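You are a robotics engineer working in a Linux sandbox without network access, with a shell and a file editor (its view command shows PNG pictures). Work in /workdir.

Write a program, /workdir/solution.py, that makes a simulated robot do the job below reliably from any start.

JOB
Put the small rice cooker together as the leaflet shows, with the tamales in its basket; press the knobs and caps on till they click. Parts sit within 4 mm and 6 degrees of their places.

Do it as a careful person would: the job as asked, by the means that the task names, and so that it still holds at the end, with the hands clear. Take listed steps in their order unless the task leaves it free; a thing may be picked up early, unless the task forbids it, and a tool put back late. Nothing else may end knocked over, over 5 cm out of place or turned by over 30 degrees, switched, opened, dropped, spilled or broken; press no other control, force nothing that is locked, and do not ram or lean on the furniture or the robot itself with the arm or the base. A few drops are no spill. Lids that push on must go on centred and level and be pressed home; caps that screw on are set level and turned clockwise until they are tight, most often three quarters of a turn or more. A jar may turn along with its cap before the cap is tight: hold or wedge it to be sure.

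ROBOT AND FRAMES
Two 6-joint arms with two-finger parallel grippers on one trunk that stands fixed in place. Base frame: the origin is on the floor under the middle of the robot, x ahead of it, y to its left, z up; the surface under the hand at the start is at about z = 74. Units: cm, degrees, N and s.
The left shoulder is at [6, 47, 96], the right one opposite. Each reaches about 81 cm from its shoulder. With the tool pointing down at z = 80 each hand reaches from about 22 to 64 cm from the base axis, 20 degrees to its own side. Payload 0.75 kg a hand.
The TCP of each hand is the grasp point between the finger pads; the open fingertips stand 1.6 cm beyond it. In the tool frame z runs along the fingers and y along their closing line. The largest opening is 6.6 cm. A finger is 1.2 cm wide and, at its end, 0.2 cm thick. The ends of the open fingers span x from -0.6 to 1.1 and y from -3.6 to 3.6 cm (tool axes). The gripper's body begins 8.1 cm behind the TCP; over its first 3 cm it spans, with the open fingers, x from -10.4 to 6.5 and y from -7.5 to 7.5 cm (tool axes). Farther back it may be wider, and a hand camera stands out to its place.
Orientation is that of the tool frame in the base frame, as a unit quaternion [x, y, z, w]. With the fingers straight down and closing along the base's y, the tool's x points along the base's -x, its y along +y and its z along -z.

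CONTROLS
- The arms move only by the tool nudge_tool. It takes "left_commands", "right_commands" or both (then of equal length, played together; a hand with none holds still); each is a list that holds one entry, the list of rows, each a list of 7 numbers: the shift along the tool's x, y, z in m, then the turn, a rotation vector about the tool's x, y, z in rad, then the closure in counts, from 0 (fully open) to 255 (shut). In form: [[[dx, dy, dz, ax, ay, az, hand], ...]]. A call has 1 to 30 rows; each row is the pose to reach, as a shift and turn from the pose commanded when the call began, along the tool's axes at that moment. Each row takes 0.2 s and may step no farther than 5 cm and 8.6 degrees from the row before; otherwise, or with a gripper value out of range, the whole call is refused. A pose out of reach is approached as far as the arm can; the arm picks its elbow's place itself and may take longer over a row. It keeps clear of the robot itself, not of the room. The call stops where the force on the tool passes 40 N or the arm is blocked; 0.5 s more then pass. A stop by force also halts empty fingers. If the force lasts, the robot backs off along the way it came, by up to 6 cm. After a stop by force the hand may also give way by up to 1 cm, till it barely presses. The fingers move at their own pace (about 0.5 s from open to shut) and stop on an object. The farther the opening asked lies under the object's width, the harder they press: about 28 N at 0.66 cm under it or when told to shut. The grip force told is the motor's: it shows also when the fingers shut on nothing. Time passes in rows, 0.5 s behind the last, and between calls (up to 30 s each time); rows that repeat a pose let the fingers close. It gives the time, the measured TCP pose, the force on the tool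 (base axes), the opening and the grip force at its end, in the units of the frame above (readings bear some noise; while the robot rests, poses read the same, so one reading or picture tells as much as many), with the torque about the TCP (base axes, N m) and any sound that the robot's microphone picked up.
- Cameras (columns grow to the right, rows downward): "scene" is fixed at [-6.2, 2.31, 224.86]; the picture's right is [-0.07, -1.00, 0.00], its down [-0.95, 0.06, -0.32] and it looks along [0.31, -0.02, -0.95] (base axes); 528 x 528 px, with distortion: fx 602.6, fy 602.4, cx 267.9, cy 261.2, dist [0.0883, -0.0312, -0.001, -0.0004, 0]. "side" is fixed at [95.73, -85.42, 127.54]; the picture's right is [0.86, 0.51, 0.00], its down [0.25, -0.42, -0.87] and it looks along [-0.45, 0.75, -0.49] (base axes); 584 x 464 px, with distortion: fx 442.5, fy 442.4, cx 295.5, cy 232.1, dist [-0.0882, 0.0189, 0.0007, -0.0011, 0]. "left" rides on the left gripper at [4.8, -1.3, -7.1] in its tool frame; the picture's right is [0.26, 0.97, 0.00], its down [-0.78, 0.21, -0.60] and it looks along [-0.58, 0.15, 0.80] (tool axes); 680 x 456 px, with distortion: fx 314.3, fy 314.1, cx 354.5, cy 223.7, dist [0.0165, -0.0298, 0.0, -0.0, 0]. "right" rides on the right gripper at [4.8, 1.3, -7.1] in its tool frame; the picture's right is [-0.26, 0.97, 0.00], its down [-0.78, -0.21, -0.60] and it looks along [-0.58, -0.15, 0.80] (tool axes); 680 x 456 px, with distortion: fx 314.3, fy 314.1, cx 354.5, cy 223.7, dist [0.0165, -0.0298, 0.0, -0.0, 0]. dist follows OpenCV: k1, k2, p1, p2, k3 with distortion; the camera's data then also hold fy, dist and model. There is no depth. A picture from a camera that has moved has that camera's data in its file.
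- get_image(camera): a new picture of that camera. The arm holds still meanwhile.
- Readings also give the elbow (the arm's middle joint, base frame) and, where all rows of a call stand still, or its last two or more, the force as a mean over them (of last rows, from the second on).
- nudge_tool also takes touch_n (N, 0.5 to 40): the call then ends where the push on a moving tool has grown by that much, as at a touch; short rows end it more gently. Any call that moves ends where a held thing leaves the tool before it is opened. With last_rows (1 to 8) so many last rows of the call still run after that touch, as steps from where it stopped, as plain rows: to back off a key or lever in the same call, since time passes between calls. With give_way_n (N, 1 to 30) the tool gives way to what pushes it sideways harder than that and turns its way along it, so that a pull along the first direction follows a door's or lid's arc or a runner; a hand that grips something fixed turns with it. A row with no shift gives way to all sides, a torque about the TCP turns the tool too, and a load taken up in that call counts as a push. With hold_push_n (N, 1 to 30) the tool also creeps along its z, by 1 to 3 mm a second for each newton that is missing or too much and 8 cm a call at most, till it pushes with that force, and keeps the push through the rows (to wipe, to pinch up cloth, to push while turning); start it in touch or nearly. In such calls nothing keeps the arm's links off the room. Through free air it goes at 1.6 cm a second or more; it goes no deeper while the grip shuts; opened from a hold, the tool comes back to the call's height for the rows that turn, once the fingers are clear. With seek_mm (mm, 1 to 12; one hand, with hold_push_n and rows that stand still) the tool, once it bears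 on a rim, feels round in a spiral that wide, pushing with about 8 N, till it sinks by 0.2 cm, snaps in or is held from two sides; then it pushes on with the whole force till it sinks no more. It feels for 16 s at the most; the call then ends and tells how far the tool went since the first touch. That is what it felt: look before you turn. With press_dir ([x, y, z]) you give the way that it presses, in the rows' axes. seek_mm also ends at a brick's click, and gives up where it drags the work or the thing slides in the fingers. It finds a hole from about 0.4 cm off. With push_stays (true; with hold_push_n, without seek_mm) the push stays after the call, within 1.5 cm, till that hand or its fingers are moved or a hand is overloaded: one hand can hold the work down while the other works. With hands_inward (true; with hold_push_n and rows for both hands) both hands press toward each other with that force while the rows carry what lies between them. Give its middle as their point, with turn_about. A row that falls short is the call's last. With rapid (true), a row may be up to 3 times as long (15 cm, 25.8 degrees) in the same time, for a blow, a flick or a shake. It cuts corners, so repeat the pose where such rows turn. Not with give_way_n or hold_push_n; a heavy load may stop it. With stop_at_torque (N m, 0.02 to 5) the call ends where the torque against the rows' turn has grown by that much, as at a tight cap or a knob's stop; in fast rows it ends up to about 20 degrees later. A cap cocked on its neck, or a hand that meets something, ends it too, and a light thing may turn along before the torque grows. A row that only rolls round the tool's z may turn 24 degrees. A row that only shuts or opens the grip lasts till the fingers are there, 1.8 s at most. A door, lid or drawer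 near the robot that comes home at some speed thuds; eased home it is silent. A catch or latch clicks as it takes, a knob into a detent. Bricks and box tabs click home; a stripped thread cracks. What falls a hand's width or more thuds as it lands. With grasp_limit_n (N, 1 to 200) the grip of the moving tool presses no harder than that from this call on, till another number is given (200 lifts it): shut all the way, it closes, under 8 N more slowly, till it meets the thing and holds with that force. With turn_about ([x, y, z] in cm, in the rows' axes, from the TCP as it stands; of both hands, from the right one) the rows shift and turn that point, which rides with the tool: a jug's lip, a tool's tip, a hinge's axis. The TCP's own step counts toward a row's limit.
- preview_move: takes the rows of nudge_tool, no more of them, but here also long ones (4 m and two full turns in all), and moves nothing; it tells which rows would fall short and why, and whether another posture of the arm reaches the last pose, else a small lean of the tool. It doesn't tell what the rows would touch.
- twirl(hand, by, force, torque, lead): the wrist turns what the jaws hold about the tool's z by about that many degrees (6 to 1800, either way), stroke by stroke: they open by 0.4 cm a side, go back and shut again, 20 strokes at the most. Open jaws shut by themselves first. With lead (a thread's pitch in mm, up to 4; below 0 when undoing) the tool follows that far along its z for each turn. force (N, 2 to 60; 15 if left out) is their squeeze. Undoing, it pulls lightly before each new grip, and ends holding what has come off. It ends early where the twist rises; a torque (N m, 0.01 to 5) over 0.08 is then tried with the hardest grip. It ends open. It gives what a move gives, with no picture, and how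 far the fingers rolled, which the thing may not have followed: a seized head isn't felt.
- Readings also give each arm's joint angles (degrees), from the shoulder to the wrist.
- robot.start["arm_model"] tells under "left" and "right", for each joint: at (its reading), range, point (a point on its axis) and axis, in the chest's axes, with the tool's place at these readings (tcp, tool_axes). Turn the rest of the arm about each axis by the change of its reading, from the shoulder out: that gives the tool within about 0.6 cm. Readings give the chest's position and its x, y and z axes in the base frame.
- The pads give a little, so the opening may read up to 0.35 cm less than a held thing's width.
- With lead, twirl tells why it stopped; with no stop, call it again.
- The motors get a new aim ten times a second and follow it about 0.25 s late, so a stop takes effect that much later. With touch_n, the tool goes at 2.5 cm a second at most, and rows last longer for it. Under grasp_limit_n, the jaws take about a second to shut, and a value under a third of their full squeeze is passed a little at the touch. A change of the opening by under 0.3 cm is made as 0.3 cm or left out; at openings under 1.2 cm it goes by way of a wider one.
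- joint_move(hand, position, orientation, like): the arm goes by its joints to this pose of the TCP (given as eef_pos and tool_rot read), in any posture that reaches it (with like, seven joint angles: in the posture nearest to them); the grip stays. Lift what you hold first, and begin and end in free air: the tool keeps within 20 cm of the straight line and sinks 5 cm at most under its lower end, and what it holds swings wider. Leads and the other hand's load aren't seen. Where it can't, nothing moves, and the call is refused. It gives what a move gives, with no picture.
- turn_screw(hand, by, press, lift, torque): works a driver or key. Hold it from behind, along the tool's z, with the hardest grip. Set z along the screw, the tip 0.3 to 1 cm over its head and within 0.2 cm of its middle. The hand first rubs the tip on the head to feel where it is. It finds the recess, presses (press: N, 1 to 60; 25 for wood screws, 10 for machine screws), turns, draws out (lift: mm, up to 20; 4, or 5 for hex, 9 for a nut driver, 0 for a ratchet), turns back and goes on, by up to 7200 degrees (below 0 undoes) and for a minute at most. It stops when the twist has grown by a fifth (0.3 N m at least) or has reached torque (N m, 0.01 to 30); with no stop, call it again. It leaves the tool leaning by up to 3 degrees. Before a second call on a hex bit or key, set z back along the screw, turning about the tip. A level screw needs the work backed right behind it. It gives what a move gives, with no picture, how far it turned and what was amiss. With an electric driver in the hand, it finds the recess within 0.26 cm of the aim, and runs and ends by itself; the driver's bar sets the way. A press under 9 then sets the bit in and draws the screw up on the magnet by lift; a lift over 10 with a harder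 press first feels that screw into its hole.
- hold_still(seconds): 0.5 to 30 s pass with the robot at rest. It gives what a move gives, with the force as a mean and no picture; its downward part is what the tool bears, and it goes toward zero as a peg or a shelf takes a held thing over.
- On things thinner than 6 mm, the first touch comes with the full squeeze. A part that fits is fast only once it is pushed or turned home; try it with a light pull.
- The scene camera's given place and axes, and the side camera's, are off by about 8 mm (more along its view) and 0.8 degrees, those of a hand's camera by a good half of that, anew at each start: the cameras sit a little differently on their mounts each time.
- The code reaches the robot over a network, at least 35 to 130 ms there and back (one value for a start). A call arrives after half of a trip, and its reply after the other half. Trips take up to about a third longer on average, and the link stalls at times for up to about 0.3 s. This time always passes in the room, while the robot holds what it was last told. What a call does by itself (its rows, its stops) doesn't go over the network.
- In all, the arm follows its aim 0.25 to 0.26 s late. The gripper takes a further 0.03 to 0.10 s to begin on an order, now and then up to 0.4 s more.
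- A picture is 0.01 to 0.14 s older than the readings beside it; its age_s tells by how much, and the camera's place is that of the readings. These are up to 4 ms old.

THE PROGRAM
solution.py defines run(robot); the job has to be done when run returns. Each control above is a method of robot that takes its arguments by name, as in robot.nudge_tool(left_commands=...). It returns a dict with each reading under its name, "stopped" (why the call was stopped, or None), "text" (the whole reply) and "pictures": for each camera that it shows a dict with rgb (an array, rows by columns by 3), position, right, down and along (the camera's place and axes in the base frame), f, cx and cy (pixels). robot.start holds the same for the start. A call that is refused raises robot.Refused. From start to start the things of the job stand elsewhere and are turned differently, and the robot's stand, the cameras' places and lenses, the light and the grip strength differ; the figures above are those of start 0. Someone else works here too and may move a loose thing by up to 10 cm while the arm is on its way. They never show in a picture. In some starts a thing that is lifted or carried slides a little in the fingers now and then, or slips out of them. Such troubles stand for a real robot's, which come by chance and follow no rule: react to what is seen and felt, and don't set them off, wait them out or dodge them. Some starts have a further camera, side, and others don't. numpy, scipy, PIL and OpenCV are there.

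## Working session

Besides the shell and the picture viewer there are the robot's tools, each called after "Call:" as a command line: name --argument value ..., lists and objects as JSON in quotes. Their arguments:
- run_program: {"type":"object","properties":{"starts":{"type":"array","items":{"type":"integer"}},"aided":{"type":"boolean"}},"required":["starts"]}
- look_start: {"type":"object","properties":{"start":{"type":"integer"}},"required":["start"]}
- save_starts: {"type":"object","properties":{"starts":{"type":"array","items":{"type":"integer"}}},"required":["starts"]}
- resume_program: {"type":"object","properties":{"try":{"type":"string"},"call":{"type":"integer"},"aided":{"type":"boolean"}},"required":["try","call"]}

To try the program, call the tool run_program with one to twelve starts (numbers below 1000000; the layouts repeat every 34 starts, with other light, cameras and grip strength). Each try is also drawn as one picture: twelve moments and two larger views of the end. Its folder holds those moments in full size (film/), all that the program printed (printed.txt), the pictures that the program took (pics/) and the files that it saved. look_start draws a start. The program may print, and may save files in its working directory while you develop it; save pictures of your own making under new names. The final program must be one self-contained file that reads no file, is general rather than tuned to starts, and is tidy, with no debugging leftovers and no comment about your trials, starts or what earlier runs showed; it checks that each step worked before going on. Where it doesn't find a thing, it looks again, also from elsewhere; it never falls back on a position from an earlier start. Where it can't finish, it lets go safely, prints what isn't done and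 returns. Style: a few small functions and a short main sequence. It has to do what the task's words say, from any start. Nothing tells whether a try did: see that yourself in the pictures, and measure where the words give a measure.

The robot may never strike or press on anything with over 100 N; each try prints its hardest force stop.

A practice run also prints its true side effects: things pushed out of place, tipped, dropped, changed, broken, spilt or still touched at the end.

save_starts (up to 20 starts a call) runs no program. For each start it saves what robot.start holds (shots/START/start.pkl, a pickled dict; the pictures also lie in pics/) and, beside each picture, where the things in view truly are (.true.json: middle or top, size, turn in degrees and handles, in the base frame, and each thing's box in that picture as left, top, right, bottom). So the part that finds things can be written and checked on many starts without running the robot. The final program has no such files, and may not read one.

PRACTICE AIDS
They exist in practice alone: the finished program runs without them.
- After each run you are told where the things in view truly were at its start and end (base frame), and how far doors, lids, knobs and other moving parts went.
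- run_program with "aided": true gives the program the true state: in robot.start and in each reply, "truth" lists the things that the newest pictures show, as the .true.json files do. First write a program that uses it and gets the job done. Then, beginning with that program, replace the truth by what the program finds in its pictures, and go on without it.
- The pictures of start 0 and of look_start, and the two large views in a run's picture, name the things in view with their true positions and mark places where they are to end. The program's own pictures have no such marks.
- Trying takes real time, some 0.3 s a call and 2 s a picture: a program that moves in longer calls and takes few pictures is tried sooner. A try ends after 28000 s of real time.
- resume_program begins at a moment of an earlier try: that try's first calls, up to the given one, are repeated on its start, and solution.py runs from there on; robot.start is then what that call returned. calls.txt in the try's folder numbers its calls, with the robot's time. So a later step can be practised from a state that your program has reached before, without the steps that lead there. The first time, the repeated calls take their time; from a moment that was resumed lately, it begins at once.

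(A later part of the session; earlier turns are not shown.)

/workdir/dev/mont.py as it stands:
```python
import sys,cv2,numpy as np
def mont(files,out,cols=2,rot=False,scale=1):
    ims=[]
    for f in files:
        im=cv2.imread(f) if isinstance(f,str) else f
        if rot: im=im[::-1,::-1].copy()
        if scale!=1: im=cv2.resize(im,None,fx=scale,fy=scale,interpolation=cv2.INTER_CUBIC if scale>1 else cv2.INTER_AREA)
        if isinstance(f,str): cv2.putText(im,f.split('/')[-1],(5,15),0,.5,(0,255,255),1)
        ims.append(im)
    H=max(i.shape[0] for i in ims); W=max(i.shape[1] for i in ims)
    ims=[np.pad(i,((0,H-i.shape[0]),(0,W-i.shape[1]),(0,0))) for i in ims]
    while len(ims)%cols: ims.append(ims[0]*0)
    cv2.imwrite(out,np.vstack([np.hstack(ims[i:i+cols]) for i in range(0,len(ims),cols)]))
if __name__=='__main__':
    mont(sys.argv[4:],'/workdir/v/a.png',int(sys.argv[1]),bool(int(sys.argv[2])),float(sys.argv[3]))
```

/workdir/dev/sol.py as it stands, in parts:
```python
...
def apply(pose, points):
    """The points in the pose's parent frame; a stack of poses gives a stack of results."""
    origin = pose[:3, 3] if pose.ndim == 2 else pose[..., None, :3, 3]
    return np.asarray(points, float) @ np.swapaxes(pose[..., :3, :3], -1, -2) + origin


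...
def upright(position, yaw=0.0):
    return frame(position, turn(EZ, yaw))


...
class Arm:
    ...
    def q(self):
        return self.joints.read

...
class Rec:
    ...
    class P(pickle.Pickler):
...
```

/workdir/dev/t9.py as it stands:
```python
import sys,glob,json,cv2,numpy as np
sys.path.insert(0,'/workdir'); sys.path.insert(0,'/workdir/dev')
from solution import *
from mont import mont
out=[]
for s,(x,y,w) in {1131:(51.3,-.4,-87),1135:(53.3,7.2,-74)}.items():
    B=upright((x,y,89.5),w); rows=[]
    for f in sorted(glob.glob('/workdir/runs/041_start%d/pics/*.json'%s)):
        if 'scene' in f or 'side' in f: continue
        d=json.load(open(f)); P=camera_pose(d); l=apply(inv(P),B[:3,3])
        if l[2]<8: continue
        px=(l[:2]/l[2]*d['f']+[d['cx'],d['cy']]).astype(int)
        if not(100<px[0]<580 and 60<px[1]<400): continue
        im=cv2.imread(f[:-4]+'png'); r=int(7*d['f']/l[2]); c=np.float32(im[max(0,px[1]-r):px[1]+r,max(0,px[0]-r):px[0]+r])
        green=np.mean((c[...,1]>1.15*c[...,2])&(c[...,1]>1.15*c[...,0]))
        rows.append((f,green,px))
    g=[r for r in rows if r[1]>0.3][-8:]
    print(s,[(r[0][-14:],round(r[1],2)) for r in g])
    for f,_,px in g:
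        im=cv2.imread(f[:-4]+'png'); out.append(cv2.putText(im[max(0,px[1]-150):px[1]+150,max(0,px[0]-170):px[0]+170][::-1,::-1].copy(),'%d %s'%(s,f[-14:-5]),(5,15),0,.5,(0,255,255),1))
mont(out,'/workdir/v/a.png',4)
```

```bash
cd /workdir; python - <<'E'
s=open('/workdir/dev/t8.py').read()
new='''D={
1149:"52.4 3.1 -90|54.9 2.8|54.9 2.9 -89|50.7 2.8 90,59.1 3.1 -86,55.0 2.9 90|55.0 2.8|55.0 2.9 -89|55.0 8.4|46.7 12.3|46.6 -6.3|46.6 -6.2 138|55.0 2.8|55.1 -2.6|42.2 5.6|42.1 0.4",
1150:"47.7 -2.1 -95|50.4 -2.5|50.4 -2.4 -94|50.5 -2.4 86,54.5 -2.6 -94,46.2 -2.1 -94|50.3 -2.5|50.3 -2.5 -96|50.9 2.9|42.7 7.6|41.1 -11.0|41.1 -11.1 -46|50.3 -2.5|49.7 -8.0|37.7 1.3|37.3 -3.9",
1151:"48.7 -4.0 -91|51.3 -4.2|51.4 -4.3 -91|47.1 -4.0 89,51.5 -4.3 -90|51.3 -4.4|51.3 -4.3 -89|51.3 1.1|43.3 5.3|42.8 -13.3|42.7 -13.4 136|51.3 -4.4|51.4 -9.8|38.6 -1.3|38.5 -6.5",
1152:"47.1 -3.8 -88|49.8 -3.8|49.8 -3.9 93|54.1 -3.7 -86,45.7 -4.1 -88,49.8 -4.0 -88|49.9 -4.0|49.9 -4.0 -89|49.8 1.5|41.1 5.0|41.8 -13.4|41.8 -13.4 141|49.9 -4.0|50.0 -9.5|36.8 -1.7|37.1 -6.9",
1153:"48.8 -2.3 -101|51.2 -2.9|51.3 -3.0 -100|55.5 -3.8 -100,51.4 -3.1 -101|51.3 -3.1|51.4 -3.0 -101|52.5 2.4|45.0 7.8|41.4 -10.4|41.4 -10.3 -53|51.3 -3.1|50.3 -8.4|39.3 2.1|38.2 -3.0",
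1154:"48.5 -1.3 -90|50.9 -1.4|50.9 -1.3 -90|51.1 -1.4 -91,55.2 -1.3 90|51.0 -1.4|51.1 -1.3 -90|51.0 4.1|42.8 7.9|42.7 -10.8|42.7 -10.7 -42|51.0 -1.4|51.0 -6.8|38.2 1.1|38.3 -4.1",
1155:"48.1 -0.6 -91|50.7 -0.7|50.8 -0.8 -91|54.9 -1.1 92,50.9 -0.8 -91,46.5 -0.7 -91|50.8 -0.9|50.8 -0.9 -91|51.0 4.6|42.5 8.7|42.2 -9.9|42.1 -9.9 137|50.8 -0.9|50.7 -6.4|37.9 2.0|37.8 -3.2",
1156:"49.1 -0.1 -90|51.7 -0.1|51.7 -0.2 91|51.8 -0.2 -90,47.6 -0.3 -89,56.0 -0.2 94|51.8 -0.2|51.9 -0.2 -90|51.9 5.2|43.4 9.1|43.5 -9.5|43.5 -9.4 139|51.8 -0.2|51.9 -5.7|38.9 2.4|38.9 -2.8",
1157:"47.4 -2.0 -90|50.0 -2.0|50.0 -2.1 -92|50.0 -2.3 -90,45.9 -2.4 -91,54.3 -2.2 -91|50.1 -2.3|50.1 -2.2 -91|50.1 3.3|41.6 7.0|41.8 -11.5|41.9 -11.4 138|50.1 -2.3|50.0 -7.7|37.1 0.4|37.2 -4.8",
1158:"40.7 6.3 -40|42.6 8.1|42.5 8.1 -40|42.3 8.1 141,44.9 11.4 -40,39.7 4.8 -39|42.6 8.1|42.6 8.2 -40|38.4 11.7|30.0 7.8|44.3 -4.2|44.2 -4.2 8|42.6 8.1|46.8 4.7|32.3 0.0|36.3 -3.4",
1159:"52.9 3.3 -89|55.4 3.1|55.4 3.1 -92|55.5 3.4 -91,51.5 3.4 -90,59.8 3.5 -90|55.6 3.1|55.6 3.1 -90|55.6 8.6|47.1 12.5|47.3 -6.1|47.4 -6.0 139|55.6 3.1|55.6 -2.4|42.7 5.6|42.8 0.4"}
'''
open('/workdir/dev/t8c.py','w').write(s[:s.index('D={')]+new+s[s.index('N=['):])
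extra='''
    k=list(map(float,P[2].split())); K=upright((k[0],k[1],0),k[2])
    print('     tamales vs basket mm',[round(10*min(np.linalg.norm(apply(K,(0,l,0))[:2]-list(map(float,q.split()))[:2]) for l in(-4.24,0,4.24)),1).item() for q in P[3].split(',')])
'''
for f in ('t8','t8b','t8c'):
    t=open('/workdir/dev/%s.py'%f).read().rstrip('\n'); open('/workdir/dev/%s.py'%f,'w').write(t+extra)
t=open('/workdir/dev/t9.py').read()
t=t.replace("{1131:(51.3,-.4,-87),1135:(53.3,7.2,-74)}","{1131:(51.3,-.4,-87),1151:(51.4,-4.3,-91),1153:(51.3,-3,-100),1154:(50.9,-1.3,-90),1159:(55.4,3.1,-92)}").replace("runs/041_start%d","runs/04[123]_start%d")
t=t.replace("rows.append((f,green,px))","r=int(3.5*d['f']/l[2]); c=np.float32(im[max(0,px[1]-r):px[1]+r,max(0,px[0]-r):px[0]+r]); maize=np.mean((c[...,2]>1.55*c[...,0])&(c[...,1]>.7*c[...,2])&(c[...,1]<c[...,2])&(c[...,2]>120)); rows.append((f,green*(maize>.2 and P[2,3]>96),px))").replace("if r[1]>0.3][-8:]","if r[1]>0.2][-3:]").replace("'/workdir/v/a.png',4","'/workdir/v/a.png',5")
open('/workdir/dev/t9c.py','w').write(t)
E
python dev/t8.py | paste - -; python dev/t8b.py | paste - -; python dev/t8c.py | paste - -; python dev/t9c.py
```

```text
1126 worst 2.0 mm (basket), 2.2 deg (paddle)	     tamales vs basket mm [0.7, 2.4, 1.4]
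1127 worst 2.1 mm (float valve), 0.9 deg (outer lid)	     tamales vs basket mm [1.5, 0.0, 1.5]
1128 worst 2.6 mm (tamale), 2.4 deg (paddle)	     tamales vs basket mm [0.0, 0.9, 2.7]
1129 worst 2.6 mm (tamale), 0.8 deg (tamale)	     tamales vs basket mm [2.0, 1.3, 1.6]
1130 worst 1.9 mm (lid knob), 1.1 deg (tamale)	     tamales vs basket mm [0.7, 1.9, 1.0]
1131 worst 1.7 mm (pot), 1.3 deg (basket)	     tamales vs basket mm [1.4, 1.0]
1132 worst 2.0 mm (paddle), 0.6 deg (outer lid)	     tamales vs basket mm [0.9, 1.4, 1.0]
1133 worst 1.9 mm (pot), 1.1 deg (tamale)	     tamales vs basket mm [0.6, 2.2, 1.5]
1134 worst 2.4 mm (pot), 1.6 deg (paddle)	     tamales vs basket mm [2.0, 1.7, 1.6]
1135 worst 3.0 mm (tamale), 0.8 deg (paddle)	     tamales vs basket mm [1.4, 1.0]
1136 worst 2.5 mm (tamale), 3.2 deg (tamale)	     tamales vs basket mm [0.0, 0.4, 0.4]
1137 worst 3.0 mm (tamale), 3.6 deg (paddle)	     tamales vs basket mm [2.2, 2.3, 1.4]
1138 worst 2.0 mm (vent cap), 1.0 deg (basket)	     tamales vs basket mm [0.6, 1.0, 2.0]
1139 worst 3.5 mm (tamale), 0.5 deg (basket)	     tamales vs basket mm [2.4, 1.7, 2.2]
1140 worst 4.4 mm (tamale), 0.2 deg (paddle)	     tamales vs basket mm [3.0, 2.2, 0.4]
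1141 worst 1.7 mm (basket), 0.5 deg (basket)	     tamales vs basket mm [0.6, 0.6, 1.0]
1142 worst 2.6 mm (tamale), 1.4 deg (tamale)	     tamales vs basket mm [1.0, 1.6, 0.7]
1143 worst 3.1 mm (pot), 1.5 deg (tamale)	     tamales vs basket mm [1.0, 1.7, 1.4]
1144 worst 2.3 mm (tamale), 2.5 deg (tamale)	     tamales vs basket mm [2.2, 3.6, 1.1]
1145 worst 2.8 mm (tamale), 0.9 deg (tamale)	     tamales vs basket mm [2.0, 2.2, 1.0]
1146 worst 1.9 mm (pot), 1.2 deg (outer lid)	     tamales vs basket mm [0.7, 2.4, 1.0]
1147 worst 2.1 mm (tamale), 0.2 deg (paddle)	     tamales vs basket mm [2.6, 1.0, 1.9]
1148 worst 2.5 mm (vent cap), 1.5 deg (tamale)	     tamales vs basket mm [0.7, 0.7]
1149 worst 3.0 mm (tamale), 4.3 deg (tamale)	     tamales vs basket mm [0.5, 1.3, 1.0]
1150 worst 3.0 mm (tamale), 1.3 deg (paddle)	     tamales vs basket mm [1.0, 1.6, 0.3]
1151 worst 3.0 mm (float valve), 2.5 deg (outer lid)	     tamales vs basket mm [2.3, 1.0]
1152 worst 2.6 mm (float valve), 1.8 deg (tamale)	     tamales vs basket mm [0.7, 1.4, 1.0]
1153 worst 2.3 mm (pot), 1.3 deg (basket)	     tamales vs basket mm [0.7, 1.4]
1154 worst 3.4 mm (basket), 1.0 deg (tamale)	     tamales vs basket mm [2.2, 0.6]
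1155 worst 2.7 mm (tamale), 3.0 deg (tamale)	     tamales vs basket mm [2.7, 1.0, 0.7]
1156 worst 1.8 mm (pot), 4.1 deg (tamale)	     tamales vs basket mm [1.0, 1.4, 1.0]
1157 worst 2.4 mm (tamale), 2.5 deg (basket)	     tamales vs basket mm [2.0, 4.7, 0.8]
1158 worst 3.8 mm (tamale), 0.8 deg (tamale)	     tamales vs basket mm [2.0, 3.3, 0.9]
1159 worst 3.0 mm (tamale), 2.6 deg (basket)	     tamales vs basket mm [3.2, 3.7, 5.7]
1131 [('452_right.json', np.float64(0.46)), ('/455_left.json', np.float64(0.34)), ('456_right.json', np.float64(0.52))]
1151 [('/322_left.json', np.float64(0.33)), ('359_right.json', np.float64(0.26)), ('362_right.json', np.float64(0.26))]
1153 [('/421_left.json', np.float64(0.47)), ('424_right.json', np.float64(0.43)), ('/425_left.json', np.float64(0.55))]
1154 [('467_right.json', np.float64(0.51)), ('/471_left.json', np.float64(0.43)), ('472_right.json', np.float64(0.58))]
1159 [('569_right.json', np.float64(0.33)), ('/572_left.json', np.float64(0.42)), ('573_right.json', np.float64(0.39))]
```

View /workdir/v/a.png

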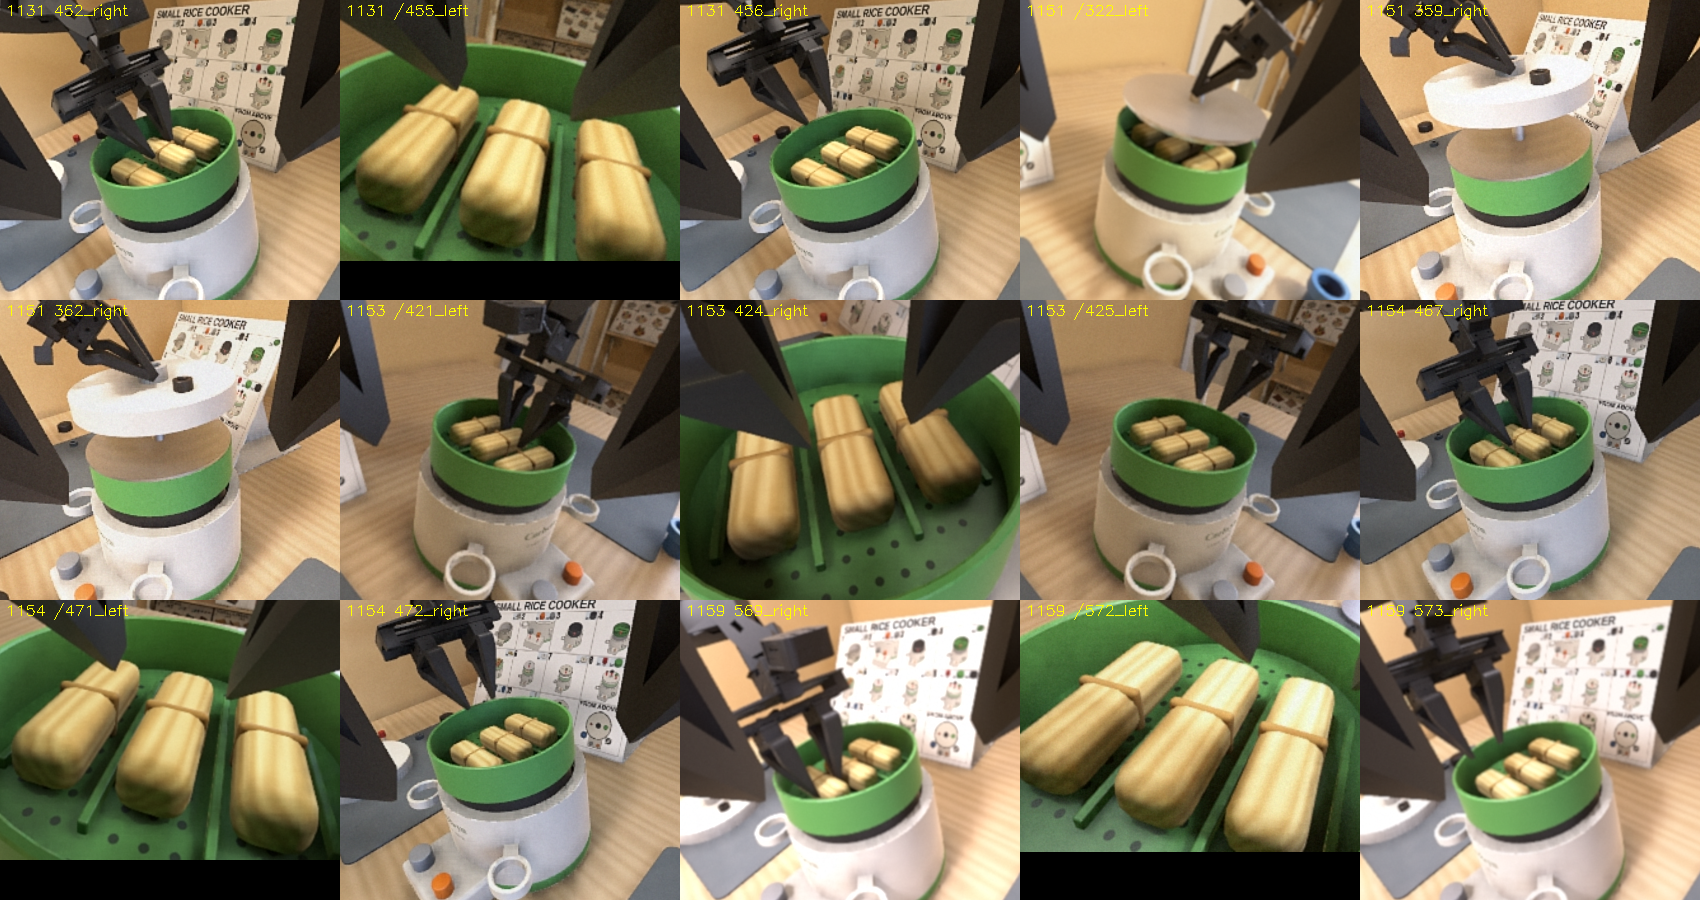

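```bash
cd /workdir; ls; cmp solution.py solution_041.py && echo same; wc -l solution.py src/*; cat dev/t8c.py | head -80
```

```text
build.py
dev
pics
runs
shots
solution.py
solution_031.py
solution_035.py
solution_041.py
src
src_019
src_026
src_027
src_030
src_032
src_035fix
src_040
start0
truths.py
v
same
  2158 solution.py
    80 src/a_geometry.py
   192 src/b_shapes.py
   145 src/c_vision.py
   159 src/d_belief.py
   204 src/e_arm.py
   227 src/f_find.py
   152 src/g_plan.py
   273 src/h_cell.py
   736 src/i_job.py
  4326 total
import sys; sys.path.insert(0,'/workdir')
from solution import *
# body; pot; basket; tamales; inner; outer; valve; cup; holder; paddle; knob; vent; timer; button
D={
1149:"52.4 3.1 -90|54.9 2.8|54.9 2.9 -89|50.7 2.8 90,59.1 3.1 -86,55.0 2.9 90|55.0 2.8|55.0 2.9 -89|55.0 8.4|46.7 12.3|46.6 -6.3|46.6 -6.2 138|55.0 2.8|55.1 -2.6|42.2 5.6|42.1 0.4",
1150:"47.7 -2.1 -95|50.4 -2.5|50.4 -2.4 -94|50.5 -2.4 86,54.5 -2.6 -94,46.2 -2.1 -94|50.3 -2.5|50.3 -2.5 -96|50.9 2.9|42.7 7.6|41.1 -11.0|41.1 -11.1 -46|50.3 -2.5|49.7 -8.0|37.7 1.3|37.3 -3.9",
1151:"48.7 -4.0 -91|51.3 -4.2|51.4 -4.3 -91|47.1 -4.0 89,51.5 -4.3 -90|51.3 -4.4|51.3 -4.3 -89|51.3 1.1|43.3 5.3|42.8 -13.3|42.7 -13.4 136|51.3 -4.4|51.4 -9.8|38.6 -1.3|38.5 -6.5",
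1152:"47.1 -3.8 -88|49.8 -3.8|49.8 -3.9 93|54.1 -3.7 -86,45.7 -4.1 -88,49.8 -4.0 -88|49.9 -4.0|49.9 -4.0 -89|49.8 1.5|41.1 5.0|41.8 -13.4|41.8 -13.4 141|49.9 -4.0|50.0 -9.5|36.8 -1.7|37.1 -6.9",
1153:"48.8 -2.3 -101|51.2 -2.9|51.3 -3.0 -100|55.5 -3.8 -100,51.4 -3.1 -101|51.3 -3.1|51.4 -3.0 -101|52.5 2.4|45.0 7.8|41.4 -10.4|41.4 -10.3 -53|51.3 -3.1|50.3 -8.4|39.3 2.1|38.2 -3.0",
1154:"48.5 -1.3 -90|50.9 -1.4|50.9 -1.3 -90|51.1 -1.4 -91,55.2 -1.3 90|51.0 -1.4|51.1 -1.3 -90|51.0 4.1|42.8 7.9|42.7 -10.8|42.7 -10.7 -42|51.0 -1.4|51.0 -6.8|38.2 1.1|38.3 -4.1",
1155:"48.1 -0.6 -91|50.7 -0.7|50.8 -0.8 -91|54.9 -1.1 92,50.9 -0.8 -91,46.5 -0.7 -91|50.8 -0.9|50.8 -0.9 -91|51.0 4.6|42.5 8.7|42.2 -9.9|42.1 -9.9 137|50.8 -0.9|50.7 -6.4|37.9 2.0|37.8 -3.2",
1156:"49.1 -0.1 -90|51.7 -0.1|51.7 -0.2 91|51.8 -0.2 -90,47.6 -0.3 -89,56.0 -0.2 94|51.8 -0.2|51.9 -0.2 -90|51.9 5.2|43.4 9.1|43.5 -9.5|43.5 -9.4 139|51.8 -0.2|51.9 -5.7|38.9 2.4|38.9 -2.8",
1157:"47.4 -2.0 -90|50.0 -2.0|50.0 -2.1 -92|50.0 -2.3 -90,45.9 -2.4 -91,54.3 -2.2 -91|50.1 -2.3|50.1 -2.2 -91|50.1 3.3|41.6 7.0|41.8 -11.5|41.9 -11.4 138|50.1 -2.3|50.0 -7.7|37.1 0.4|37.2 -4.8",
1158:"40.7 6.3 -40|42.6 8.1|42.5 8.1 -40|42.3 8.1 141,44.9 11.4 -40,39.7 4.8 -39|42.6 8.1|42.6 8.2 -40|38.4 11.7|30.0 7.8|44.3 -4.2|44.2 -4.2 8|42.6 8.1|46.8 4.7|32.3 0.0|36.3 -3.4",
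1159:"52.9 3.3 -89|55.4 3.1|55.4 3.1 -92|55.5 3.4 -91,51.5 3.4 -90,59.8 3.5 -90|55.6 3.1|55.6 3.1 -90|55.6 8.6|47.1 12.5|47.3 -6.1|47.4 -6.0 139|55.6 3.1|55.6 -2.4|42.7 5.6|42.8 0.4"}
N=["pot","basket","tamale","inner lid","outer lid","float valve","drip cup","paddle holder","paddle","lid knob","vent cap","timer knob","button cap"]
for s,t in D.items():
    P=t.split('|'); x,y,w=map(float,P[0].split()); worst=[]
    best=None
    for dw in np.arange(-.5,.51,.1):
        B=upright(np.array([x,y,0])+turn(EZ,w+dw)@[.15,2.7,0],w+dw); E=[]
        for n,p in zip(N,P[1:]):
            for q in p.split(','):
                v=list(map(float,q.split())); I=[B@ideal(st) for st in STEPS if st.name==n]
                i=min(I,key=lambda i:np.linalg.norm(i[:2,3]-v[:2])); E.append((np.linalg.norm(i[:2,3]-v[:2]),abs(wrap(v[2]-heading(i[:3,0]),180)) if len(v)>2 else 0,n))
        c=sum(e[0]**2 for e in E if e[2] in('timer knob','button cap','drip cup','paddle holder'))
        if best is None or c<best[0]: best=(c,E)
    E=best[1]; a=max(E); b=max(E,key=lambda e:e[1]); print(s,'worst %.1f mm (%s), %.1f deg (%s)'%(10*a[0],a[2],b[1],b[2]))
    k=list(map(float,P[2].split())); K=upright((k[0],k[1],0),k[2])
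    print('     tamales vs basket mm',[round(10*min(np.linalg.norm(apply(K,(0,l,0))[:2]-list(map(float,q.split()))[:2]) for l in(-4.24,0,4.24)),1).item() for q in P[3].split(',')])
```

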